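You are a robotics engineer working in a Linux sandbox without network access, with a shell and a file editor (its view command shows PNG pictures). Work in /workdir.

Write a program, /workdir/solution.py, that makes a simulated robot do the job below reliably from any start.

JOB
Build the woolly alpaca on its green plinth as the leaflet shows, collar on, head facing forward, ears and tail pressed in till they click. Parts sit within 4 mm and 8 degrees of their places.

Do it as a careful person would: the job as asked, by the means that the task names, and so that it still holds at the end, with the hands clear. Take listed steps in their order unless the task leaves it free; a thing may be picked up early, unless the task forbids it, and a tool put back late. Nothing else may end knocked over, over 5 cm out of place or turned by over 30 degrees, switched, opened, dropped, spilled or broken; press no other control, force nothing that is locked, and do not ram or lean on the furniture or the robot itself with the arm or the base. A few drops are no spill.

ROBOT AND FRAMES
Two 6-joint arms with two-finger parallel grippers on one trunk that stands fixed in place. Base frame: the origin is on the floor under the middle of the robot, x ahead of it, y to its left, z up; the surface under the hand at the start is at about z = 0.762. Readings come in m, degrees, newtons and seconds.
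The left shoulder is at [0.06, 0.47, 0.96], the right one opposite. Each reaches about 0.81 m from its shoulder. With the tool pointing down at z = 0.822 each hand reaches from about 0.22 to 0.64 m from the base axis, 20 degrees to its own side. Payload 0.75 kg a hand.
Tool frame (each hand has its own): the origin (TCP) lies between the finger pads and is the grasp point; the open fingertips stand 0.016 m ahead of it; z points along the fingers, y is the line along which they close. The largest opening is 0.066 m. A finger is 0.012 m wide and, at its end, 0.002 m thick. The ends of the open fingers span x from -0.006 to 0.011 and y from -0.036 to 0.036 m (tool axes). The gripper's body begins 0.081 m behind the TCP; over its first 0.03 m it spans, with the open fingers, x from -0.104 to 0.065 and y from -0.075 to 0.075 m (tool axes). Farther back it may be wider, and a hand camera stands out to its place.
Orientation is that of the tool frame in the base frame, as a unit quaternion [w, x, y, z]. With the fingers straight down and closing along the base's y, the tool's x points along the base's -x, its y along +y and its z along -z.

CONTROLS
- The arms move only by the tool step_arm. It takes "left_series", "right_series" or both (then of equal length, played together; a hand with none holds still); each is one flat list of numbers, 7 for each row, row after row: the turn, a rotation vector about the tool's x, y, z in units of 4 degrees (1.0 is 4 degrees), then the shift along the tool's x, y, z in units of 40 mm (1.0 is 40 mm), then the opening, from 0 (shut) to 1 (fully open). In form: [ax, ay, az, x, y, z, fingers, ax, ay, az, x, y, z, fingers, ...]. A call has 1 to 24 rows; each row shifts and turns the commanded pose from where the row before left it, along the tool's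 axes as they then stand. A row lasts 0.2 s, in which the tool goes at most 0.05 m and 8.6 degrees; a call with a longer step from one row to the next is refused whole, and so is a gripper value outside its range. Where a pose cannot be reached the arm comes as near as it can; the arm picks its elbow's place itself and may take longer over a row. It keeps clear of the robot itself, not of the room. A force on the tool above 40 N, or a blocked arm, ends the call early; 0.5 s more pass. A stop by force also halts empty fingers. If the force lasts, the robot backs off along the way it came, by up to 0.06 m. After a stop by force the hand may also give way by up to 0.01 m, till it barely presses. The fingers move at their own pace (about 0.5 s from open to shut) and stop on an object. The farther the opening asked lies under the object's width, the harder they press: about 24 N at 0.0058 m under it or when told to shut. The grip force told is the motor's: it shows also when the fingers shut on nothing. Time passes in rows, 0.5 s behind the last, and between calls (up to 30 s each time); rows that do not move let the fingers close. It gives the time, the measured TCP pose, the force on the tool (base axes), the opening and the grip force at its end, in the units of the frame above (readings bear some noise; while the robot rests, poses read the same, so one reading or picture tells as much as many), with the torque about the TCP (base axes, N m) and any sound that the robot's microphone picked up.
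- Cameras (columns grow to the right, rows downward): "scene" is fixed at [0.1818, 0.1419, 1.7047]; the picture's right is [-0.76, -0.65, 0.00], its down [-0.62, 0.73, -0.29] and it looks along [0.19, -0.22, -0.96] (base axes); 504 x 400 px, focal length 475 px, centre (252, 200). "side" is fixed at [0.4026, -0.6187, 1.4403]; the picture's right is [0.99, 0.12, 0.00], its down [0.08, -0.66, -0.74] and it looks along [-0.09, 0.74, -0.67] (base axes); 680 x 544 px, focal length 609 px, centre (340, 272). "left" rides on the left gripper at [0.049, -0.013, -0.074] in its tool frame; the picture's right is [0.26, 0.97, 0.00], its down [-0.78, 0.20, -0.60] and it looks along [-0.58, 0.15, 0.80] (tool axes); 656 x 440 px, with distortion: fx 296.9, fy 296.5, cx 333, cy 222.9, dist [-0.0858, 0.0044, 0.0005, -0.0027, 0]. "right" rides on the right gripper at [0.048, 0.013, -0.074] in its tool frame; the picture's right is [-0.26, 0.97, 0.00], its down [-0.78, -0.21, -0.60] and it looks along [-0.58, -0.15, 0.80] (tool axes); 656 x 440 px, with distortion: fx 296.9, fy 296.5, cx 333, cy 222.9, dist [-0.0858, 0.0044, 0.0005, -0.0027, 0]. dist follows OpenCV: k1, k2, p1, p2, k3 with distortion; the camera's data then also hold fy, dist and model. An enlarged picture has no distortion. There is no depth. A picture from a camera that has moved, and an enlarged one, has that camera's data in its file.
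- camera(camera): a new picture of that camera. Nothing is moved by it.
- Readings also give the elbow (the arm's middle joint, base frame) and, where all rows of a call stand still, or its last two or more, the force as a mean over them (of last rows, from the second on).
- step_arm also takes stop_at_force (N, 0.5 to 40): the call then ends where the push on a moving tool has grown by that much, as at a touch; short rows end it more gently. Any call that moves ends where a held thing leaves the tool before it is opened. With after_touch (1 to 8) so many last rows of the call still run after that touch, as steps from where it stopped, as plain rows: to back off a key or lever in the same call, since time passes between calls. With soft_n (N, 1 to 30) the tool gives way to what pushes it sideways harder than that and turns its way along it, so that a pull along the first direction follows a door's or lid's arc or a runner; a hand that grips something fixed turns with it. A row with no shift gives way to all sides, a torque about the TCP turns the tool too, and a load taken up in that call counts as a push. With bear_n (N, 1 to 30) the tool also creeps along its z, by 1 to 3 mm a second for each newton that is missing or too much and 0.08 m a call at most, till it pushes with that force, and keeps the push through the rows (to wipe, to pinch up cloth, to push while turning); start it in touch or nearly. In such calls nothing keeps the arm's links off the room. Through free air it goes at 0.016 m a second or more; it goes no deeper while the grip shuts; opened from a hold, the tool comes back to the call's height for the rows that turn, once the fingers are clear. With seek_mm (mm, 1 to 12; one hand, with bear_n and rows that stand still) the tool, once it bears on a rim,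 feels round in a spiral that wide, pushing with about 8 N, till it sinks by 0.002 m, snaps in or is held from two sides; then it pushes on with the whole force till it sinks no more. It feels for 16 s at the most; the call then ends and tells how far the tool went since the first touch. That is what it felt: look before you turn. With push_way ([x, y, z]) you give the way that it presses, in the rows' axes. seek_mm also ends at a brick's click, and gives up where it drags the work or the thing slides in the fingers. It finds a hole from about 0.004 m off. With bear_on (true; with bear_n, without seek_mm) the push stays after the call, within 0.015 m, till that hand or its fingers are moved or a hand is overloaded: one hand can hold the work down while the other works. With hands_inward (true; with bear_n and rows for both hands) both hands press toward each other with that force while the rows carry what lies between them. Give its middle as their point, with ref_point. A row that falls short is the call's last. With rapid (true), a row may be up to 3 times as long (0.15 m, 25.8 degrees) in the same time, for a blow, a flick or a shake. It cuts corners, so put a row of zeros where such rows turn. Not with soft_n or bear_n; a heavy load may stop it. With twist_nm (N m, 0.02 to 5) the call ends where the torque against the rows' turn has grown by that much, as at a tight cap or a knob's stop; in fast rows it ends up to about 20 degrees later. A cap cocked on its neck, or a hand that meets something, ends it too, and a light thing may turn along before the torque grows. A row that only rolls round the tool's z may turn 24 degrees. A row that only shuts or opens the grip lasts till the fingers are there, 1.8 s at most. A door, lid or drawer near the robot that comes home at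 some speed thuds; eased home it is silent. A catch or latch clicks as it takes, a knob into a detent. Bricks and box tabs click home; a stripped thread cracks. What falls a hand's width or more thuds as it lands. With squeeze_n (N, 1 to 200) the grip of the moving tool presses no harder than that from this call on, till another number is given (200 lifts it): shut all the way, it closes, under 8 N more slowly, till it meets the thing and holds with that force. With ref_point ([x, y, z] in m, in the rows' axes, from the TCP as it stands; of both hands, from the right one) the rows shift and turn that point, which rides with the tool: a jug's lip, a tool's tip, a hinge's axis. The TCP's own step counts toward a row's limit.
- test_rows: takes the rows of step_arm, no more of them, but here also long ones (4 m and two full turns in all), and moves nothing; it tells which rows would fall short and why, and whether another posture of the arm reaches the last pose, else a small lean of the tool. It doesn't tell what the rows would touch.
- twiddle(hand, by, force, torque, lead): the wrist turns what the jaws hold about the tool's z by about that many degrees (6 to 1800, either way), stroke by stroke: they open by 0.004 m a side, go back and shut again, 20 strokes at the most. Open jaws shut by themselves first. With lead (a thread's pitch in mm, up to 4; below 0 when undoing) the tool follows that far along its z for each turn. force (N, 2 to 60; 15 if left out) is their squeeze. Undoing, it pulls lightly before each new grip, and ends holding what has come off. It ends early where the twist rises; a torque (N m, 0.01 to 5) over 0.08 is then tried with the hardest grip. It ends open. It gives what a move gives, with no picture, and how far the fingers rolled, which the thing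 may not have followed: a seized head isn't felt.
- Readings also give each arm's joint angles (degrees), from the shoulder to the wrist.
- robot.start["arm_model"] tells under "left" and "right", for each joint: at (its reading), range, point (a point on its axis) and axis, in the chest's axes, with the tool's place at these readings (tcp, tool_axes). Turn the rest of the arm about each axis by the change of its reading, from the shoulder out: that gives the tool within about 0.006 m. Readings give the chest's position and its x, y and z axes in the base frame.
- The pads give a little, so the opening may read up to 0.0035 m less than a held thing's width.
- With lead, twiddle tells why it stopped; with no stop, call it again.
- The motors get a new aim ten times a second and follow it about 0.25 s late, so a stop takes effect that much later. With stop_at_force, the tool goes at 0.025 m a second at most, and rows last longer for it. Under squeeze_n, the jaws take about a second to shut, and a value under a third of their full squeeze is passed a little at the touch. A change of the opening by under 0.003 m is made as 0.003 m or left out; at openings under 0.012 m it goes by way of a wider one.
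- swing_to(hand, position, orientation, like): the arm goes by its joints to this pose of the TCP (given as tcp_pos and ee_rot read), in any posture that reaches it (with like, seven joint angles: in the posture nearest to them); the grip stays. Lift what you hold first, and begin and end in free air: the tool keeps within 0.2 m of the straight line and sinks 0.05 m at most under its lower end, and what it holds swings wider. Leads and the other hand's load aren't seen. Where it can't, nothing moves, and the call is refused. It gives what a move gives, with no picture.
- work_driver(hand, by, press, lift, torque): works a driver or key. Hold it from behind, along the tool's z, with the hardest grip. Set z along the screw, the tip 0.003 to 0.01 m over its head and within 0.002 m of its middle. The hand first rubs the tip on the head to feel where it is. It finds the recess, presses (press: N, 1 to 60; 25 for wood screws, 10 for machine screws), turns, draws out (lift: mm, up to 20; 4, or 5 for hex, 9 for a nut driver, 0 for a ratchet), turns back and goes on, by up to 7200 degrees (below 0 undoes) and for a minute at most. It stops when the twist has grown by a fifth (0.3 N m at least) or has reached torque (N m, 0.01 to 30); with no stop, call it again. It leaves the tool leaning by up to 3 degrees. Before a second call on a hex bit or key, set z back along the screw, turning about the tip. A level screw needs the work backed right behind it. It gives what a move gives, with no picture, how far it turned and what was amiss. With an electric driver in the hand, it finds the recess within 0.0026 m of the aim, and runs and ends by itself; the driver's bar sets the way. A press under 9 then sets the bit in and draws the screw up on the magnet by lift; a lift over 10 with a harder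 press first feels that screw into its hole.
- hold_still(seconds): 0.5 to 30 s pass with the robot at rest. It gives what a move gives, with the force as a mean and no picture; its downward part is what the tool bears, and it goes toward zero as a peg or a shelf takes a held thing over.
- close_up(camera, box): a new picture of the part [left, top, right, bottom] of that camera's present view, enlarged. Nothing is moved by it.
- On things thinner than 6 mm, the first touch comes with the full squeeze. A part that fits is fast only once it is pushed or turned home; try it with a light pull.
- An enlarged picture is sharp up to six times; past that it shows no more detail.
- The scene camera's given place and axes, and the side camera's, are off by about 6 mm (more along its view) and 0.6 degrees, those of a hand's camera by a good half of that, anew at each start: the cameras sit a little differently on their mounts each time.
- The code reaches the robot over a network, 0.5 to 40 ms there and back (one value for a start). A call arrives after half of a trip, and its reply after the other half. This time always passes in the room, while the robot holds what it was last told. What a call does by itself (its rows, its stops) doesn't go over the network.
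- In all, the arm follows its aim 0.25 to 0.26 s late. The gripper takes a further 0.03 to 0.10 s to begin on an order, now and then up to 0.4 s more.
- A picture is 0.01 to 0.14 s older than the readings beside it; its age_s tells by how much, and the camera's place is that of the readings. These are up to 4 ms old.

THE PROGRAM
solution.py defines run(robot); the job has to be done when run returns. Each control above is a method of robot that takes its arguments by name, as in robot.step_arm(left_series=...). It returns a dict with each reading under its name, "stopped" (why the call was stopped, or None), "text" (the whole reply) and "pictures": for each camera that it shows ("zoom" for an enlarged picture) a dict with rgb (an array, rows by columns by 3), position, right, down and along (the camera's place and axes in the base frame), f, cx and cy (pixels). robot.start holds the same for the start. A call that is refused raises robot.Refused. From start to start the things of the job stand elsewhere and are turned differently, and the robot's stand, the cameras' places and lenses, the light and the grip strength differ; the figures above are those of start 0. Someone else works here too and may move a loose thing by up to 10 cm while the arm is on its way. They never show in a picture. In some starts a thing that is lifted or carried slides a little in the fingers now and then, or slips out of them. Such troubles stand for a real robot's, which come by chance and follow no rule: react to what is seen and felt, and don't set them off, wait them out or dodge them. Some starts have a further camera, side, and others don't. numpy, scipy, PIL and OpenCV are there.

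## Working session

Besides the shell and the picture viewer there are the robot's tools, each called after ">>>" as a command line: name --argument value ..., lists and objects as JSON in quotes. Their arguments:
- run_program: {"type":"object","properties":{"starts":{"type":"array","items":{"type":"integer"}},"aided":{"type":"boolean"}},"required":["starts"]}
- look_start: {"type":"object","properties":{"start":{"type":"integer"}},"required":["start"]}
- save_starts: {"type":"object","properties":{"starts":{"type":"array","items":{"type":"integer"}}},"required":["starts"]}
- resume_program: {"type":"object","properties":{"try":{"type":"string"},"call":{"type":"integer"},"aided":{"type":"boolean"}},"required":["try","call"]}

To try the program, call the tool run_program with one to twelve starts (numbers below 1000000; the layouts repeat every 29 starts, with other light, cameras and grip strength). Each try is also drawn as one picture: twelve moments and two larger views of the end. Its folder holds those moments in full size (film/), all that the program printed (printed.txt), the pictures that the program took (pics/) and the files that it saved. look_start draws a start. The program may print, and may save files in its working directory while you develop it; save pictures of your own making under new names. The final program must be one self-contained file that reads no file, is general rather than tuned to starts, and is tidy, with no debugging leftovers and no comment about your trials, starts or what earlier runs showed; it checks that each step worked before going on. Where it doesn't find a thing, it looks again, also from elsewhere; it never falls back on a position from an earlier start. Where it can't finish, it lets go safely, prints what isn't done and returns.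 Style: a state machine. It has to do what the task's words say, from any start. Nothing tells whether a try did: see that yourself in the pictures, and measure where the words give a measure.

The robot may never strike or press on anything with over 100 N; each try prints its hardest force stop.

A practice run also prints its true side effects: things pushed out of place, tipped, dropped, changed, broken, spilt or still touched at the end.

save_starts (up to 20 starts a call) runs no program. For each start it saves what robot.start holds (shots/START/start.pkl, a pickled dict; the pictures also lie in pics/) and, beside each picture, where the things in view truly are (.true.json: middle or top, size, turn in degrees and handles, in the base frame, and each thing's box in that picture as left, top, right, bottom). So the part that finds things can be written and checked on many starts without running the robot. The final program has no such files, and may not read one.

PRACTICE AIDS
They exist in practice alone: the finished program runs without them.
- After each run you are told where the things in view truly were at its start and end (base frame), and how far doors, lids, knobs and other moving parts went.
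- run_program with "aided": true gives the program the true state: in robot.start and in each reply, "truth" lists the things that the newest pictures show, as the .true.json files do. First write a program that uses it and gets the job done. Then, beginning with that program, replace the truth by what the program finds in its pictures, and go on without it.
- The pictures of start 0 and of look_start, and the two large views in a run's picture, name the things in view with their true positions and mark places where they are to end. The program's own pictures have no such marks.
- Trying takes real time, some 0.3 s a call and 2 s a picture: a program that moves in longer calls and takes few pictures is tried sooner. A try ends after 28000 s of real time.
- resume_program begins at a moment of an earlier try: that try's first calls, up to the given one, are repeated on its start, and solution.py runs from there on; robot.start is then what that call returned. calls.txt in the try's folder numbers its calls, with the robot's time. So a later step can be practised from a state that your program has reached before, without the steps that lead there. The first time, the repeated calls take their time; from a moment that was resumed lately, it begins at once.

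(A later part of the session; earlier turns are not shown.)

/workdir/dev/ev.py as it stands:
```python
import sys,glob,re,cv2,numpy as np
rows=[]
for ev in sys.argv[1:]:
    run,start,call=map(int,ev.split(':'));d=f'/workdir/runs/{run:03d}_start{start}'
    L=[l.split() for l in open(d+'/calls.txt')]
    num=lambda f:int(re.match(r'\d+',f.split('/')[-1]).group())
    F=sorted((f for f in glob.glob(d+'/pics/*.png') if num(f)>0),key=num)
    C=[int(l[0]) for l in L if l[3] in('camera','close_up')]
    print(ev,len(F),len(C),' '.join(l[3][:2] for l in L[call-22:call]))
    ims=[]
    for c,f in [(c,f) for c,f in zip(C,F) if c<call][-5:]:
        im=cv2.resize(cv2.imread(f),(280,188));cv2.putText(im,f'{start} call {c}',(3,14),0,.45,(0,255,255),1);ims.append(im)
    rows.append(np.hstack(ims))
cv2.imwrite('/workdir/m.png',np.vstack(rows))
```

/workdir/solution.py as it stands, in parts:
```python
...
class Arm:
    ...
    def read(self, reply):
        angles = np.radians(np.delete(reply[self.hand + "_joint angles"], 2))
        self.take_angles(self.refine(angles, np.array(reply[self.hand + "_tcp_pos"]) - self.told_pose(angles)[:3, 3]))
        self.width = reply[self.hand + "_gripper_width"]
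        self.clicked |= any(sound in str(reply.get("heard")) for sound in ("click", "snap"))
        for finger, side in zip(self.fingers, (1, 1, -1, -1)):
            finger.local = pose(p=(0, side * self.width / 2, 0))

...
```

>>> run_program --starts '[216,217,218,219,220,221,222,224,225,227]' --aided false

```text
start 216: the program ran to its end; ended at 674 s after 590 calls; force stops 0; side effects: none; picture: runs/040_start216/film.png
truly, at the start (base frame, m): alpaca plinth middle [0.435, -0.02, 0.773], turned -90.0 degrees; alpaca leg middle [0.46, 0.194, 0.811], turned -71.0 degrees; alpaca leg middle [0.511, 0.212, 0.811], turned -71.0 degrees; alpaca leg middle [0.476, 0.149, 0.811], turned -71.0 degrees; alpaca leg middle [0.527, 0.167, 0.811], turned -71.0 degrees; alpaca body middle [0.539, -0.105, 0.786], turned 99.0 degrees; alpaca neck middle [0.316, -0.014, 0.803], turned -107.0 degrees; beaded collar middle [0.338, -0.077, 0.767], turned -34.0 degrees; alpaca head middle [0.261, -0.184, 0.778], turned -176.0 degrees; alpaca ear middle [0.537, -0.203, 0.768], turned 32.0 degrees; alpaca ear middle [0.43, -0.133, 0.768], turned 138.0 degrees; pompom tail middle [0.431, 0.086, 0.771], turned -3.0 degrees; leg rack middle [0.494, 0.18, 0.774], turned -71.0 degrees; parts rack middle [0.415, -0.2, 0.774], turned -90.0 degrees; woolly alpaca leaflet middle [0.7, -0.017, 0.895], turned -87.0 degrees; folder middle [0.345, 0.479, 0.81], turned -88.0 degrees
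truly, at the end (base frame, m): alpaca plinth middle [0.437, -0.025, 0.773], turned -90.0 degrees; alpaca leg middle [0.451, 0.015, 0.809], turned 150.0 degrees; alpaca leg middle [0.424, 0.015, 0.809], turned -89.0 degrees; alpaca leg middle [0.45, -0.065, 0.809], turned 178.0 degrees; alpaca leg middle [0.424, -0.065, 0.809], turned -45.0 degrees; alpaca body middle [0.437, -0.025, 0.86], turned 89.0 degrees; alpaca neck middle [0.438, 0.015, 0.91], turned 179.0 degrees; beaded collar middle [0.437, 0.015, 0.887], turned -35.0 degrees; alpaca head middle [0.438, 0.027, 0.954], turned 89.0 degrees; alpaca ear middle [0.428, 0.012, 0.98], turned -147.0 degrees; alpaca ear middle [0.447, 0.012, 0.98], turned 92.0 degrees; pompom tail middle [0.437, -0.071, 0.89], turned 119.0 degrees; folder middle [0.345, 0.479, 0.81], turned -88.0 degrees; folder middle [0.345, 0.483, 0.8], turned -93.0 degrees; folder middle [0.345, 0.501, 0.79], turned -85.0 degrees; folder middle [0.345, 0.491, 0.778], turned -92.0 degrees

start 217: the program ran to its end; ended at 698 s after 628 calls; force stops 0; side effects: none; picture: runs/040_start217/film.png
truly, at the start (base frame, m): alpaca plinth middle [0.507, 0.04, 0.773], turned -87.0 degrees; alpaca leg middle [0.357, 0.288, 0.811], turned -89.0 degrees; alpaca leg middle [0.411, 0.289, 0.811], turned -89.0 degrees; alpaca leg middle [0.358, 0.24, 0.811], turned -89.0 degrees; alpaca leg middle [0.412, 0.241, 0.811], turned -89.0 degrees; alpaca body middle [0.276, 0.147, 0.786], turned -86.0 degrees; alpaca neck middle [0.269, 0.029, 0.803], turned 83.0 degrees; beaded collar middle [0.335, 0.029, 0.767], turned -114.0 degrees; alpaca head middle [0.579, -0.131, 0.778], turned -25.0 degrees; alpaca ear middle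 [0.28, -0.077, 0.768], turned -65.0 degrees; alpaca ear middle [0.372, -0.048, 0.768], turned 78.0 degrees; pompom tail middle [0.341, -0.092, 0.771], turned -37.0 degrees; parts rack middle [0.415, -0.1, 0.774], turned -90.0 degrees; leg rack middle [0.385, 0.265, 0.774], turned -89.0 degrees; woolly alpaca leaflet middle [0.736, 0.099, 0.895], turned -90.0 degrees; folder middle [0.345, 0.579, 0.81], turned -88.0 degrees
truly, at the end (base frame, m): alpaca plinth middle [0.506, 0.039, 0.773], turned -86.0 degrees; alpaca leg middle [0.49, 0.078, 0.809], turned 141.0 degrees; alpaca leg middle [0.496, -0.002, 0.809], turned 123.0 degrees; alpaca leg middle [0.516, 0.08, 0.809], turned 140.0 degrees; alpaca leg middle [0.522, 0.0, 0.809], turned 107.0 degrees; alpaca body middle [0.506, 0.039, 0.86], turned 94.0 degrees; alpaca neck middle [0.503, 0.079, 0.91], turned 4.0 degrees; beaded collar middle [0.504, 0.079, 0.887], turned -97.0 degrees; alpaca head middle [0.502, 0.091, 0.954], turned 95.0 degrees; alpaca ear middle [0.513, 0.077, 0.98], turned -116.0 degrees; alpaca ear middle [0.494, 0.075, 0.98], turned 136.0 degrees; pompom tail middle [0.51, -0.007, 0.89], turned 151.0 degrees; folder middle [0.345, 0.579, 0.81], turned -88.0 degrees; folder middle [0.345, 0.583, 0.8], turned -93.0 degrees; folder middle [0.345, 0.601, 0.79], turned -85.0 degrees; folder middle [0.345, 0.591, 0.778], turned -92.0 degrees

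start 218: the program ran to its end; ended at 668 s after 586 calls; force stops 0; side effects: none; picture: runs/040_start218/film.png
truly, at the start (base frame, m): alpaca plinth middle [0.387, 0.01, 0.773], turned 5.0 degrees; alpaca leg middle [0.455, 0.233, 0.811], turned -67.0 degrees; alpaca leg middle [0.504, 0.254, 0.811], turned -67.0 degrees; alpaca leg middle [0.473, 0.188, 0.811], turned -67.0 degrees; alpaca leg middle [0.523, 0.21, 0.811], turned -67.0 degrees; alpaca body middle [0.323, 0.257, 0.786], turned -89.0 degrees; alpaca neck middle [0.491, -0.127, 0.803], turned -100.0 degrees; beaded collar middle [0.533, -0.051, 0.767], turned -103.0 degrees; alpaca head middle [0.259, 0.004, 0.778], turned -114.0 degrees; alpaca ear middle [0.32, -0.131, 0.768], turned 130.0 degrees; alpaca ear middle [0.344, 0.132, 0.768], turned -49.0 degrees; pompom tail middle [0.545, 0.035, 0.771], turned 6.0 degrees; parts rack middle [0.415, -0.1, 0.774], turned -90.0 degrees; leg rack middle [0.489, 0.221, 0.774], turned -67.0 degrees
truly, at the end (base frame, m): alpaca plinth middle [0.386, 0.012, 0.773], turned 6.0 degrees; alpaca leg middle [0.347, -0.005, 0.809], turned -68.0 degrees; alpaca leg middle [0.424, 0.029, 0.809], turned 35.0 degrees; alpaca leg middle [0.345, 0.021, 0.809], turned -85.0 degrees; alpaca leg middle [0.427, 0.003, 0.809], turned -70.0 degrees; alpaca body middle [0.386, 0.012, 0.86], turned -174.0 degrees; alpaca neck middle [0.346, 0.008, 0.91], turned 6.0 degrees; beaded collar middle [0.345, 0.008, 0.887], turned -97.0 degrees; alpaca head middle [0.334, 0.006, 0.954], turned -174.0 degrees; alpaca ear middle [0.35, -0.002, 0.98], turned -118.0 degrees; alpaca ear middle [0.348, 0.017, 0.98], turned 95.0 degrees; pompom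 tail middle [0.432, 0.016, 0.89], turned 31.0 degrees; folder middle [0.345, 0.579, 0.81], turned -88.0 degrees; folder middle [0.345, 0.583, 0.8], turned -93.0 degrees; folder middle [0.345, 0.601, 0.79], turned -85.0 degrees; folder middle [0.345, 0.591, 0.778], turned -92.0 degrees

start 219: the program ran to its end; ended at 678 s after 605 calls; force stops 0; side effects: none; picture: runs/040_start219/film.png
truly, at the start (base frame, m): alpaca plinth middle [0.435, -0.02, 0.773], turned -90.0 degrees; alpaca leg middle [0.385, 0.234, 0.811], turned -91.0 degrees; alpaca leg middle [0.439, 0.232, 0.811], turned -91.0 degrees; alpaca leg middle [0.384, 0.186, 0.811], turned -91.0 degrees; alpaca leg middle [0.438, 0.185, 0.811], turned -91.0 degrees; alpaca body middle [0.285, 0.043, 0.786], turned 3.0 degrees; alpaca neck middle [0.489, -0.211, 0.803], turned 159.0 degrees; beaded collar middle [0.447, 0.105, 0.767], turned -107.0 degrees; alpaca head middle [0.521, 0.0, 0.778], turned -90.0 degrees; alpaca ear middle [0.324, -0.19, 0.768], turned 155.0 degrees; alpaca ear middle [0.275, -0.151, 0.768], turned -18.0 degrees; pompom tail middle [0.294, -0.037, 0.771], turned -23.0 degrees; leg rack middle [0.411, 0.209, 0.774], turned -91.0 degrees; parts rack middle [0.415, -0.2, 0.774], turned -90.0 degrees; woolly alpaca leaflet middle [0.705, -0.061, 0.895], turned -92.0 degrees; folder middle [0.345, 0.479, 0.81], turned -88.0 degrees
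truly, at the end (base frame, m): alpaca plinth middle [0.435, -0.022, 0.773], turned -89.0 degrees; alpaca leg middle [0.421, 0.018, 0.809], turned 136.0 degrees; alpaca leg middle [0.422, -0.062, 0.809], turned 119.0 degrees; alpaca leg middle [0.447, 0.019, 0.809], turned 124.0 degrees; alpaca leg middle [0.448, -0.061, 0.809], turned 103.0 degrees; alpaca body middle [0.434, -0.021, 0.86], turned 91.0 degrees; alpaca neck middle [0.434, 0.019, 0.91], turned -89.0 degrees; beaded collar middle [0.433, 0.018, 0.887], turned -107.0 degrees; alpaca head middle [0.434, 0.031, 0.954], turned 91.0 degrees; alpaca ear middle [0.424, 0.016, 0.98], turned -144.0 degrees; alpaca ear middle [0.443, 0.016, 0.98], turned -121.0 degrees; pompom tail middle [0.435, -0.067, 0.89], turned -125.0 degrees; folder middle [0.345, 0.479, 0.81], turned -88.0 degrees; folder middle [0.345, 0.483, 0.8], turned -93.0 degrees; folder middle [0.345, 0.501, 0.79], turned -85.0 degrees; folder middle [0.345, 0.491, 0.778], turned -92.0 degrees

start 220: the program ran to its end; ended at 799 s after 761 calls; force stops 0; side effects: none; picture: runs/040_start220/film.png
truly, at the start (base frame, m): alpaca plinth middle [0.496, -0.054, 0.773], turned 16.0 degrees; alpaca leg middle [0.471, 0.223, 0.811], turned -111.0 degrees; alpaca leg middle [0.522, 0.204, 0.811], turned -111.0 degrees; alpaca leg middle [0.454, 0.178, 0.811], turned -111.0 degrees; alpaca leg middle [0.504, 0.159, 0.811], turned -111.0 degrees; alpaca body middle [0.323, 0.049, 0.786], turned -110.0 degrees; alpaca neck middle [0.298, -0.201, 0.803], turned 55.0 degrees; beaded collar middle [0.507, -0.195, 0.767], turned 105.0 degrees; alpaca head middle [0.496, 0.046, 0.778], turned -2.0 degrees; alpaca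 ear middle [0.241, -0.013, 0.768], turned -98.0 degrees; alpaca ear middle [0.291, -0.147, 0.768], turned -162.0 degrees; pompom tail middle [0.433, -0.218, 0.79], turned 20.0 degrees; parts rack middle [0.406, -0.239, 0.774], turned -91.0 degrees; leg rack middle [0.488, 0.191, 0.774], turned -111.0 degrees; folder middle [0.345, 0.479, 0.81], turned -88.0 degrees; folder middle [0.345, 0.483, 0.8], turned -93.0 degrees
truly, at the end (base frame, m): alpaca plinth middle [0.497, -0.055, 0.773], turned 16.0 degrees; alpaca leg middle [0.462, -0.078, 0.809], turned 92.0 degrees; alpaca leg middle [0.532, -0.031, 0.809], turned 141.0 degrees; alpaca leg middle [0.539, -0.056, 0.809], turned 140.0 degrees; alpaca leg middle [0.455, -0.053, 0.809], turned 154.0 degrees; alpaca body middle [0.497, -0.055, 0.86], turned -164.0 degrees; alpaca neck middle [0.458, -0.066, 0.91], turned -164.0 degrees; beaded collar middle [0.458, -0.066, 0.887], turned 108.0 degrees; alpaca head middle [0.447, -0.069, 0.954], turned -164.0 degrees; alpaca ear middle [0.459, -0.056, 0.98], turned 133.0 degrees; alpaca ear middle [0.464, -0.074, 0.98], turned -140.0 degrees; pompom tail middle [0.541, -0.042, 0.89], turned 171.0 degrees; folder middle [0.345, 0.479, 0.81], turned -88.0 degrees; folder middle [0.345, 0.483, 0.8], turned -93.0 degrees; folder middle [0.345, 0.501, 0.79], turned -85.0 degrees; folder middle [0.345, 0.491, 0.778], turned -92.0 degrees

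start 221: the program ran to its end; ended at 735 s after 637 calls; force stops 0; side effects: none; picture: runs/040_start221/film.png
truly, at the start (base frame, m): alpaca plinth middle [0.422, 0.013, 0.773], turned -80.0 degrees; alpaca leg middle [0.465, 0.181, 0.811], turned -87.0 degrees; alpaca leg middle [0.519, 0.183, 0.811], turned -87.0 degrees; alpaca leg middle [0.467, 0.133, 0.811], turned -87.0 degrees; alpaca leg middle [0.521, 0.135, 0.811], turned -87.0 degrees; alpaca body middle [0.37, 0.187, 0.786], turned -80.0 degrees; alpaca neck middle [0.346, -0.116, 0.803], turned -177.0 degrees; beaded collar middle [0.519, 0.003, 0.767], turned 166.0 degrees; alpaca head middle [0.254, 0.009, 0.778], turned -9.0 degrees; alpaca ear middle [0.327, -0.019, 0.768], turned 24.0 degrees; alpaca ear middle [0.337, -0.231, 0.768], turned 111.0 degrees; pompom tail middle [0.269, -0.212, 0.771], turned 169.0 degrees; leg rack middle [0.493, 0.158, 0.774], turned -87.0 degrees; parts rack middle [0.415, -0.2, 0.774], turned -90.0 degrees; folder middle [0.345, 0.479, 0.81], turned -88.0 degrees; woolly alpaca leaflet middle [0.71, 0.045, 0.895], turned -76.0 degrees
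truly, at the end (base frame, m): alpaca plinth middle [0.422, 0.014, 0.773], turned -79.0 degrees; alpaca leg middle [0.401, 0.051, 0.809], turned 102.0 degrees; alpaca leg middle [0.442, -0.023, 0.809], turned -124.0 degrees; alpaca leg middle [0.427, 0.056, 0.809], turned -72.0 degrees; alpaca leg middle [0.417, -0.028, 0.809], turned -95.0 degrees; alpaca body middle [0.422, 0.014, 0.86], turned 101.0 degrees; alpaca neck middle [0.414, 0.053, 0.91], turned -169.0 degrees; beaded collar middle [0.413, 0.053, 0.887], turned 162.0 degrees; alpaca head middle [0.411, 0.065, 0.954], turned 101.0 degrees; alpaca ear middle [0.424, 0.052, 0.98], turned 39.0 degrees; alpaca ear middle [0.405, 0.049, 0.98], turned -150.0 degrees; pompom tail middle [0.431, -0.031, 0.89], turned -148.0 degrees; folder middle [0.345, 0.479, 0.81], turned -88.0 degrees; folder middle [0.345, 0.483, 0.8], turned -93.0 degrees; folder middle [0.345, 0.501, 0.79], turned -85.0 degrees; folder middle [0.345, 0.491, 0.778], turned -92.0 degrees

start 222: the program ran to its end; ended at 618 s after 561 calls; force stops 0; side effects: none; picture: runs/040_start222/film.png
truly, at the start (base frame, m): alpaca plinth middle [0.456, 0.014, 0.773], turned 78.0 degrees; alpaca leg middle [0.364, 0.208, 0.811], turned -67.0 degrees; alpaca leg middle [0.413, 0.229, 0.811], turned -67.0 degrees; alpaca leg middle [0.382, 0.164, 0.811], turned -67.0 degrees; alpaca leg middle [0.432, 0.185, 0.811], turned -67.0 degrees; alpaca body middle [0.299, 0.055, 0.786], turned -169.0 degrees; alpaca neck middle [0.247, -0.026, 0.803], turned -88.0 degrees; beaded collar middle [0.294, -0.202, 0.767], turned -53.0 degrees; alpaca head middle [0.312, -0.12, 0.778], turned -79.0 degrees; alpaca ear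 middle [0.489, -0.138, 0.768], turned 74.0 degrees; alpaca ear middle [0.503, -0.188, 0.768], turned -83.0 degrees; pompom tail middle [0.528, -0.237, 0.771], turned -14.0 degrees; parts rack middle [0.415, -0.2, 0.774], turned -90.0 degrees; leg rack middle [0.398, 0.196, 0.774], turned -67.0 degrees; woolly alpaca leaflet middle [0.681, -0.026, 0.895], turned -84.0 degrees
truly, at the end (base frame, m): alpaca plinth middle [0.457, 0.012, 0.773], turned 78.0 degrees; alpaca leg middle [0.478, 0.049, 0.809], turned 154.0 degrees; alpaca leg middle [0.453, 0.054, 0.809], turned 139.0 degrees; alpaca leg middle [0.461, -0.03, 0.809], turned 137.0 degrees; alpaca leg middle [0.436, -0.024, 0.809], turned 144.0 degrees; alpaca body middle [0.457, 0.012, 0.86], turned -102.0 degrees; alpaca neck middle [0.448, -0.027, 0.91], turned 168.0 degrees; beaded collar middle [0.449, -0.027, 0.887], turned 176.0 degrees; alpaca head middle [0.446, -0.038, 0.954], turned -102.0 degrees; alpaca ear middle [0.44, -0.022, 0.98], turned -31.0 degrees; alpaca ear middle [0.458, -0.026, 0.98], turned -115.0 degrees; pompom tail middle [0.467, 0.057, 0.89], turned -110.0 degrees; folder middle [0.345, 0.479, 0.81], turned -88.0 degrees; folder middle [0.345, 0.483, 0.8], turned -93.0 degrees; folder middle [0.345, 0.501, 0.79], turned -85.0 degrees; folder middle [0.345, 0.491, 0.778], turned -92.0 degrees

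start 224: the program ran to its end; ended at 745 s after 658 calls; force stops 0; side effects: none; picture: runs/040_start224/film.png
truly, at the start (base frame, m): alpaca plinth middle [0.485, 0.03, 0.773], turned -90.0 degrees; alpaca leg middle [0.449, 0.21, 0.811], turned -61.0 degrees; alpaca leg middle [0.497, 0.236, 0.811], turned -61.0 degrees; alpaca leg middle [0.473, 0.168, 0.811], turned -61.0 degrees; alpaca leg middle [0.52, 0.194, 0.811], turned -61.0 degrees; alpaca body middle [0.337, 0.146, 0.786], turned -93.0 degrees; alpaca neck middle [0.309, -0.138, 0.803], turned -154.0 degrees; beaded collar middle [0.387, 0.009, 0.767], turned 132.0 degrees; alpaca head middle [0.308, -0.029, 0.778], turned -116.0 degrees; alpaca ear middle [0.42, -0.142, 0.768], turned -96.0 degrees; alpaca ear middle [0.552, 0.004, 0.768], turned 154.0 degrees; pompom tail middle [0.373, -0.042, 0.771], turned -132.0 degrees; parts rack middle [0.48, -0.122, 0.774], turned -89.0 degrees; leg rack middle [0.485, 0.202, 0.774], turned -61.0 degrees; woolly alpaca leaflet middle [0.731, 0.052, 0.895], turned -92.0 degrees
truly, at the end (base frame, m): alpaca plinth middle [0.486, 0.029, 0.773], turned -90.0 degrees; alpaca leg middle [0.472, -0.011, 0.809], turned 164.0 degrees; alpaca leg middle [0.473, 0.069, 0.809], turned -90.0 degrees; alpaca leg middle [0.498, -0.011, 0.809], turned 179.0 degrees; alpaca leg middle [0.499, 0.069, 0.809], turned -59.0 degrees; alpaca body middle [0.485, 0.029, 0.86], turned -90.0 degrees; alpaca neck middle [0.485, -0.011, 0.91], turned 180.0 degrees; beaded collar middle [0.485, -0.01, 0.887], turned 116.0 degrees; alpaca head middle [0.485, -0.022, 0.954], turned -90.0 degrees; alpaca ear middle [0.495, -0.008, 0.98], turned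 167.0 degrees; alpaca ear middle [0.476, -0.007, 0.98], turned -119.0 degrees; pompom tail middle [0.486, 0.075, 0.89], turned -107.0 degrees; folder middle [0.395, 0.529, 0.81], turned -88.0 degrees; folder middle [0.395, 0.533, 0.8], turned -93.0 degrees; folder middle [0.395, 0.551, 0.79], turned -85.0 degrees; folder middle [0.395, 0.541, 0.778], turned -92.0 degrees

start 225: the program ran to its end; ended at 671 s after 608 calls; force stops 0; side effects: none; picture: runs/040_start225/film.png
truly, at the start (base frame, m): alpaca plinth middle [0.47, 0.052, 0.773], turned -179.0 degrees; alpaca leg middle [0.451, 0.238, 0.811], turned -127.0 degrees; alpaca leg middle [0.494, 0.206, 0.811], turned -127.0 degrees; alpaca leg middle [0.422, 0.2, 0.811], turned -127.0 degrees; alpaca leg middle [0.465, 0.168, 0.811], turned -127.0 degrees; alpaca body middle [0.331, 0.198, 0.786], turned -82.0 degrees; alpaca neck middle [0.366, -0.137, 0.803], turned 91.0 degrees; beaded collar middle [0.347, -0.165, 0.767], turned 178.0 degrees; alpaca head middle [0.32, -0.057, 0.778], turned 85.0 degrees; alpaca ear middle [0.34, -0.128, 0.768], turned -100.0 degrees; alpaca ear middle [0.569, -0.08, 0.768], turned -146.0 degrees; pompom tail middle [0.398, -0.185, 0.771], turned 4.0 degrees; parts rack middle [0.465, -0.15, 0.774], turned -90.0 degrees; leg rack middle [0.458, 0.203, 0.774], turned -127.0 degrees; folder middle [0.395, 0.529, 0.81], turned -88.0 degrees
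truly, at the end (base frame, m): alpaca plinth middle [0.471, 0.051, 0.773], turned -179.0 degrees; alpaca leg middle [0.511, 0.064, 0.809], turned -8.0 degrees; alpaca leg middle [0.511, 0.038, 0.809], turned -13.0 degrees; alpaca leg middle [0.431, 0.064, 0.809], turned -15.0 degrees; alpaca leg middle [0.431, 0.037, 0.809], turned -133.0 degrees; alpaca body middle [0.471, 0.051, 0.86], turned -179.0 degrees; alpaca neck middle [0.431, 0.051, 0.91], turned 90.0 degrees; beaded collar middle [0.431, 0.051, 0.887], turned -47.0 degrees; alpaca head middle [0.419, 0.05, 0.954], turned 180.0 degrees; alpaca ear middle [0.434, 0.041, 0.98], turned -110.0 degrees; alpaca ear middle [0.434, 0.06, 0.98], turned -105.0 degrees; pompom tail middle [0.517, 0.051, 0.89], turned 16.0 degrees; folder middle [0.395, 0.529, 0.81], turned -88.0 degrees; folder middle [0.395, 0.533, 0.8], turned -93.0 degrees; folder middle [0.395, 0.551, 0.79], turned -85.0 degrees; folder middle [0.395, 0.541, 0.778], turned -92.0 degrees

start 227: the program ran to its end; ended at 606 s after 556 calls; force stops 0; side effects: none; picture: runs/040_start227/film.png
truly, at the start (base frame, m): alpaca plinth middle [0.516, 0.017, 0.773], turned -94.0 degrees; alpaca leg middle [0.492, 0.249, 0.811], turned -75.0 degrees; alpaca leg middle [0.544, 0.264, 0.811], turned -75.0 degrees; alpaca leg middle [0.505, 0.203, 0.811], turned -75.0 degrees; alpaca leg middle [0.557, 0.217, 0.811], turned -75.0 degrees; alpaca body middle [0.382, 0.25, 0.786], turned 95.0 degrees; alpaca neck middle [0.291, -0.124, 0.803], turned 103.0 degrees; beaded collar middle [0.352, -0.14, 0.767], turned -98.0 degrees; alpaca head middle [0.406, 0.007, 0.778], turned -2.0 degrees; alpaca ear middle [0.352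, 0.061, 0.768], turned -90.0 degrees; alpaca ear middle [0.587, 0.105, 0.768], turned 93.0 degrees; pompom tail middle [0.356, -0.089, 0.771], turned -141.0 degrees; leg rack middle [0.525, 0.233, 0.774], turned -75.0 degrees; parts rack middle [0.465, -0.15, 0.774], turned -90.0 degrees
truly, at the end (base frame, m): alpaca plinth middle [0.516, 0.017, 0.773], turned -94.0 degrees; alpaca leg middle [0.5, -0.022, 0.809], turned 161.0 degrees; alpaca leg middle [0.531, 0.056, 0.809], turned -107.0 degrees; alpaca leg middle [0.526, -0.024, 0.809], turned 162.0 degrees; alpaca leg middle [0.505, 0.058, 0.809], turned -80.0 degrees; alpaca body middle [0.516, 0.017, 0.86], turned -94.0 degrees; alpaca neck middle [0.513, -0.022, 0.91], turned 86.0 degrees; beaded collar middle [0.512, -0.022, 0.887], turned 111.0 degrees; alpaca head middle [0.512, -0.034, 0.954], turned -94.0 degrees; alpaca ear middle [0.503, -0.019, 0.98], turned 119.0 degrees; alpaca ear middle [0.522, -0.02, 0.98], turned 157.0 degrees; pompom tail middle [0.519, 0.063, 0.89], turned -172.0 degrees; folder middle [0.395, 0.529, 0.81], turned -88.0 degrees; folder middle [0.395, 0.533, 0.8], turned -93.0 degrees; folder middle [0.395, 0.551, 0.79], turned -85.0 degrees; folder middle [0.395, 0.541, 0.778], turned -92.0 degrees
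```

```bash
cd /workdir && python3 - <<'E'
s=open('dev/tol.py').read()
new='''216:".437 -.025 .773 -90|.451 .015 .809|.424 .015 .809|.45 -.065 .809|.424 -.065 .809|.437 -.025 .86 89|.438 .015 .91|.437 .015 .887|.438 .027 .954 89|.428 .012 .98|.447 .012 .98|.437 -.071 .89",
217:".506 .039 .773 -86|.49 .078 .809|.496 -.002 .809|.516 .08 .809|.522 0 .809|.506 .039 .86 94|.503 .079 .91|.504 .079 .887|.502 .091 .954 95|.513 .077 .98|.494 .075 .98|.51 -.007 .89",
218:".386 .012 .773 6|.347 -.005 .809|.424 .029 .809|.345 .021 .809|.427 .003 .809|.386 .012 .86 -174|.346 .008 .91|.345 .008 .887|.334 .006 .954 -174|.35 -.002 .98|.348 .017 .98|.432 .016 .89",
219:".435 -.022 .773 -89|.421 .018 .809|.422 -.062 .809|.447 .019 .809|.448 -.061 .809|.434 -.021 .86 91|.434 .019 .91|.433 .018 .887|.434 .031 .954 91|.424 .016 .98|.443 .016 .98|.435 -.067 .89",
220:".497 -.055 .773 16|.462 -.078 .809|.532 -.031 .809|.539 -.056 .809|.455 -.053 .809|.497 -.055 .86 -164|.458 -.066 .91|.458 -.066 .887|.447 -.069 .954 -164|.459 -.056 .98|.464 -.074 .98|.541 -.042 .89",
221:".422 .014 .773 -79|.401 .051 .809|.442 -.023 .809|.427 .056 .809|.417 -.028 .809|.422 .014 .86 101|.414 .053 .91|.413 .053 .887|.411 .065 .954 101|.424 .052 .98|.405 .049 .98|.431 -.031 .89",
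222:".457 .012 .773 78|.478 .049 .809|.453 .054 .809|.461 -.03 .809|.436 -.024 .809|.457 .012 .86 -102|.448 -.027 .91|.449 -.027 .887|.446 -.038 .954 -102|.44 -.022 .98|.458 -.026 .98|.467 .057 .89",
224:".486 .029 .773 -90|.472 -.011 .809|.473 .069 .809|.498 -.011 .809|.499 .069 .809|.485 .029 .86 -90|.485 -.011 .91|.485 -.01 .887|.485 -.022 .954 -90|.495 -.008 .98|.476 -.007 .98|.486 .075 .89",
225:".471 .051 .773 -179|.511 .064 .809|.511 .038 .809|.431 .064 .809|.431 .037 .809|.471 .051 .86 -179|.431 .051 .91|.431 .051 .887|.419 .05 .954 180|.434 .041 .98|.434 .06 .98|.517 .051 .89",
227:".516 .017 .773 -94|.5 -.022 .809|.531 .056 .809|.526 -.024 .809|.505 .058 .809|.516 .017 .86 -94|.513 -.022 .91|.512 -.022 .887|.512 -.034 .954 -94|.503 -.019 .98|.522 -.02 .98|.519 .063 .89",
}
W='''
open('dev/tol.py','w').write(s.replace('}\nW=',new,1))
E
python3 dev/tol.py | tail -10
for d in runs/040_*; do cmp -s $d/solution.py solution.py && v=final || v=OTHER; echo $d $v printed=$(wc -c < $d/printed.txt) surveys: $(awk '{if(p=="camera" && $4=="close_up") printf "%s ", $1; p=$4}' $d/calls.txt); done
python3 - <<'E'
import cv2,glob,numpy as np
ims=[]
for d in sorted(glob.glob('/workdir/runs/040_*')):
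    im=cv2.imread(d+'/film.png')[600:1000,68:572]
    im=cv2.resize(im,(378,300));cv2.putText(im,d[-3:],(3,16),0,.6,(0,255,255),2);ims.append(im)
ims+= [np.zeros_like(ims[0])]*2
cv2.imwrite('/workdir/m_end.png',np.vstack([np.hstack(ims[i:i+4]) for i in (0,4,8)]))
E
```

```text
216 worst 1.0 mm body -1 head -1 deg
217 worst 0.8 mm body +0 head +1 deg
218 worst 1.2 mm body +0 head +0 deg
219 worst 1.5 mm body +0 head +0 deg
220 worst 0.6 mm body +0 head +0 deg
221 worst 1.4 mm body +0 head +0 deg
222 worst 0.9 mm body +0 head +0 deg
224 worst 1.4 mm body +0 head +0 deg
225 worst 0.8 mm body +0 head -1 deg
227 worst 1.5 mm body +0 head +0 deg
runs/040_start216 final printed=0 surveys: 4
runs/040_start217 final printed=0 surveys: 4
runs/040_start218 final printed=0 surveys: 4 514
runs/040_start219 final printed=0 surveys: 4
runs/040_start220 final printed=0 surveys: 4 368 420
runs/040_start221 final printed=0 surveys: 4
runs/040_start222 final printed=0 surveys: 4 215 501
runs/040_start224 final printed=0 surveys: 4
runs/040_start225 final printed=0 surveys: 4 305
runs/040_start227 final printed=0 surveys: 4 217
```

View /workdir/m_end.png

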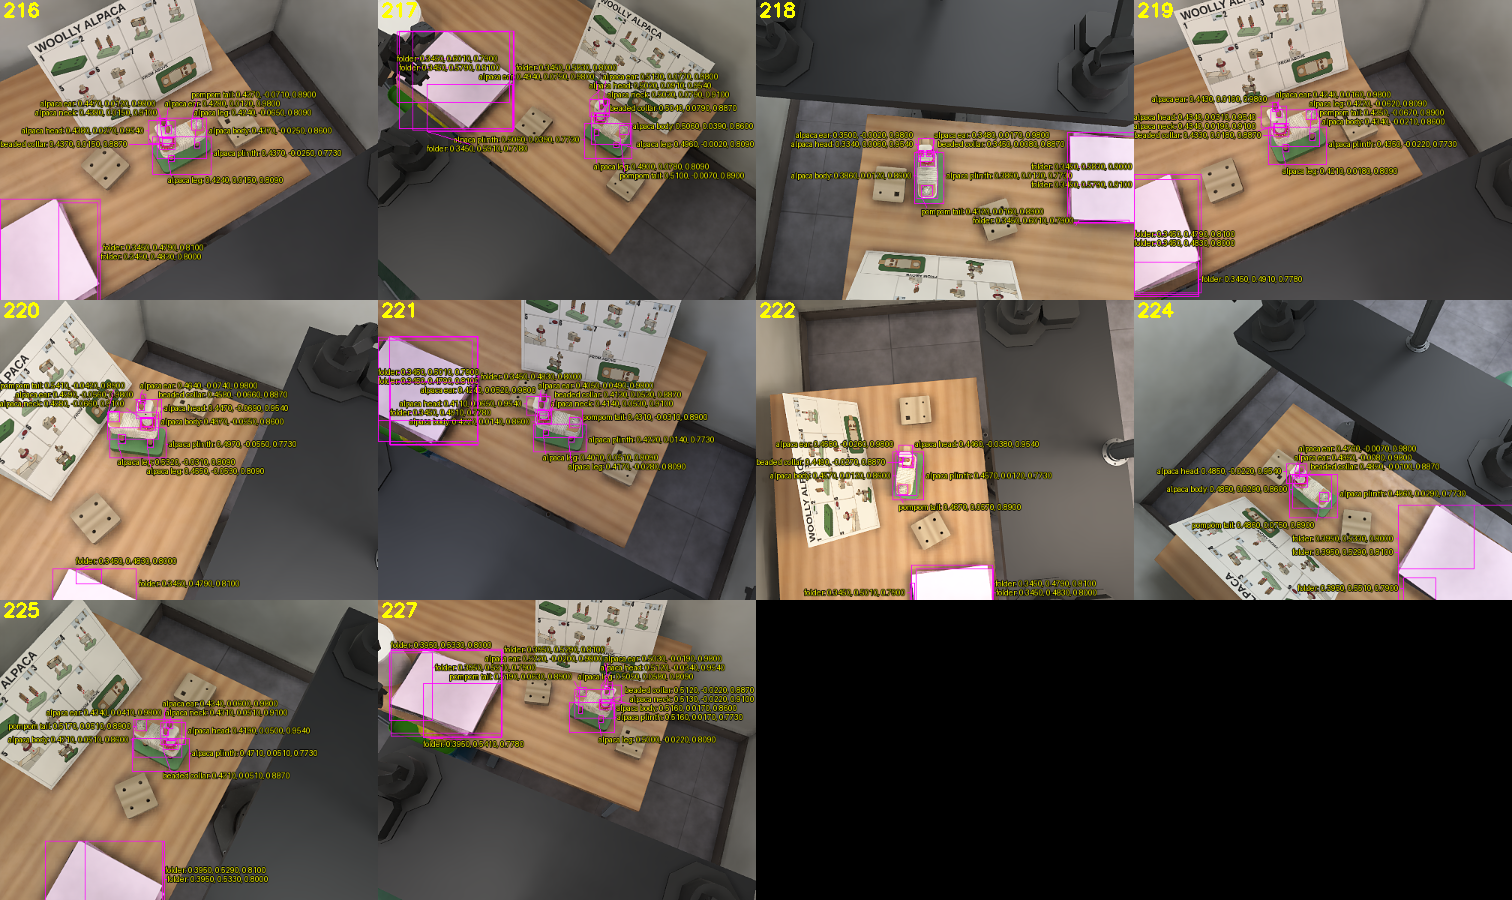

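```bash
cd /workdir && python3 dev/ev.py 40:218:515 40:220:369 40:220:421 40:222:216 40:222:502 40:225:306 40:227:218
```

```text
40:218:515 148 148 st st st st st st st st st st st st st cl cl st cl st st ca cl cl
40:220:369 182 182 st cl st st st st st cl st st st st st st st st st st st ca cl cl
40:220:421 182 182 st st st st st st st st st st st st cl st cl st st cl st ca cl cl
40:222:216 156 156 st st st st st st st st st st st st st cl cl st st cl st ca cl cl
40:222:502 156 156 st st st st st st st cl st st st st st st st st st st st ca cl cl
40:225:306 150 150 st st st st st st st cl st st cl cl st st cl cl st st st ca cl cl
40:227:218 139 139 cl st st st st st st st st st st st st cl cl st cl st st ca cl cl
```

View /workdir/m.png

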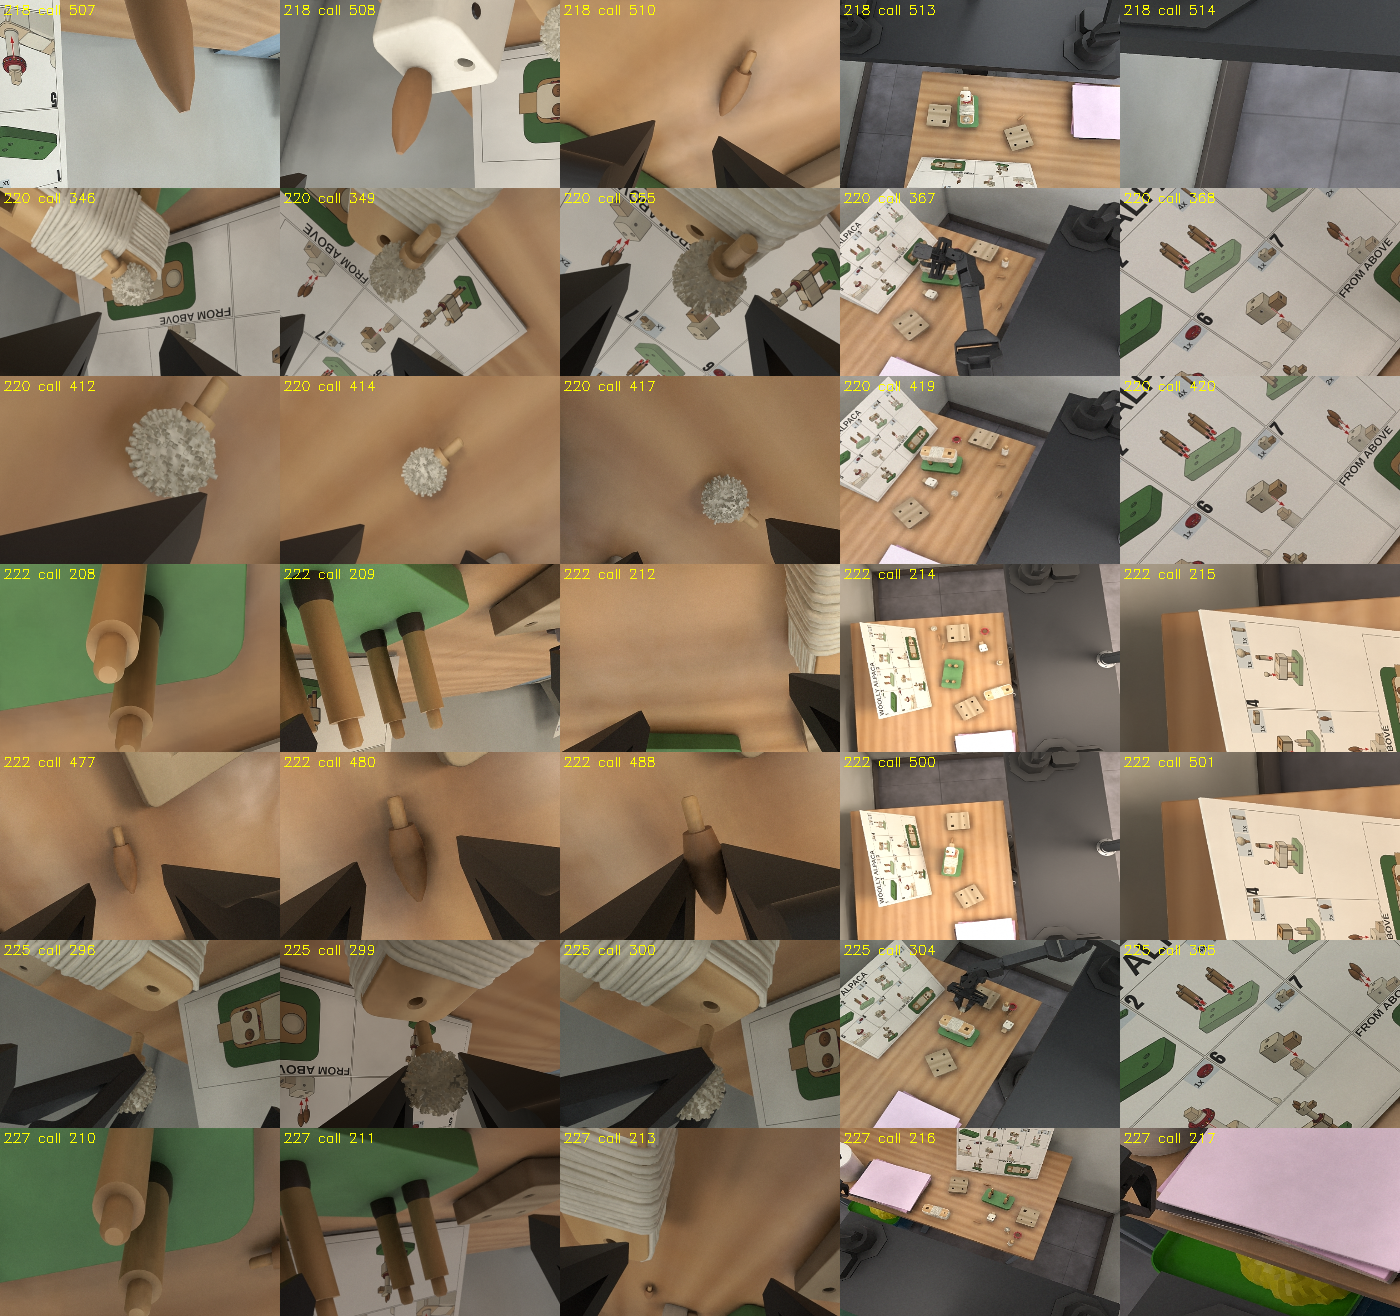

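```bash
cd /workdir && python3 dev/ev.py 40:220:322 40:220:347 40:220:412 40:220:470 && sed -n '325,347p' runs/040_start220/calls.txt; cmp solution.py old/final_033.py && python3 -m py_compile solution.py && echo final-ok
```

```text
40:220:322 182 182 st st st st st st st st st st st st st st st st st st st cl cl st
40:220:347 182 182 st st cl st st st st st st st st st st st st st cl st cl st cl st
40:220:412 182 182 st cl st st cl st st cl st st st st st st st st st st st st st cl
40:220:470 182 182 cl cl st st cl cl st st st st st st st st st st st st st st st st
325 381.1 s close_up
326 382.1 s step_arm
327 382.8 s step_arm
328 382.8 s close_up
329 383.9 s step_arm
330 384.6 s step_arm
331 385.3 s step_arm
332 386.9 s step_arm
333 387.8 s step_arm
334 388.5 s step_arm
335 389.2 s step_arm
336 389.9 s step_arm
337 390.8 s step_arm
338 391.6 s step_arm
339 392.3 s step_arm
340 393.1 s step_arm
341 394.4 s step_arm
342 394.4 s close_up
343 396.9 s step_arm
344 396.9 s close_up
345 401.0 s step_arm
346 401.0 s close_up
347 405.7 s step_arm
final-ok
```

View /workdir/m.png

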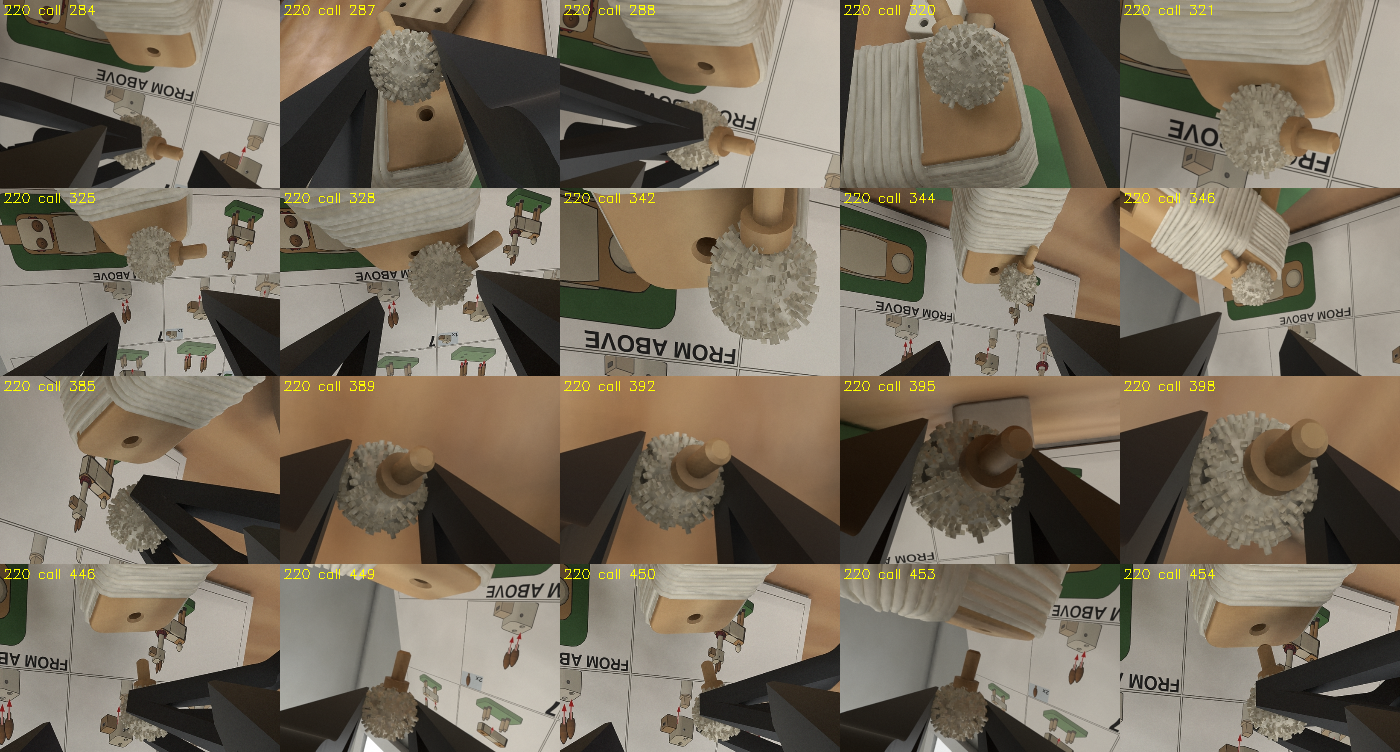

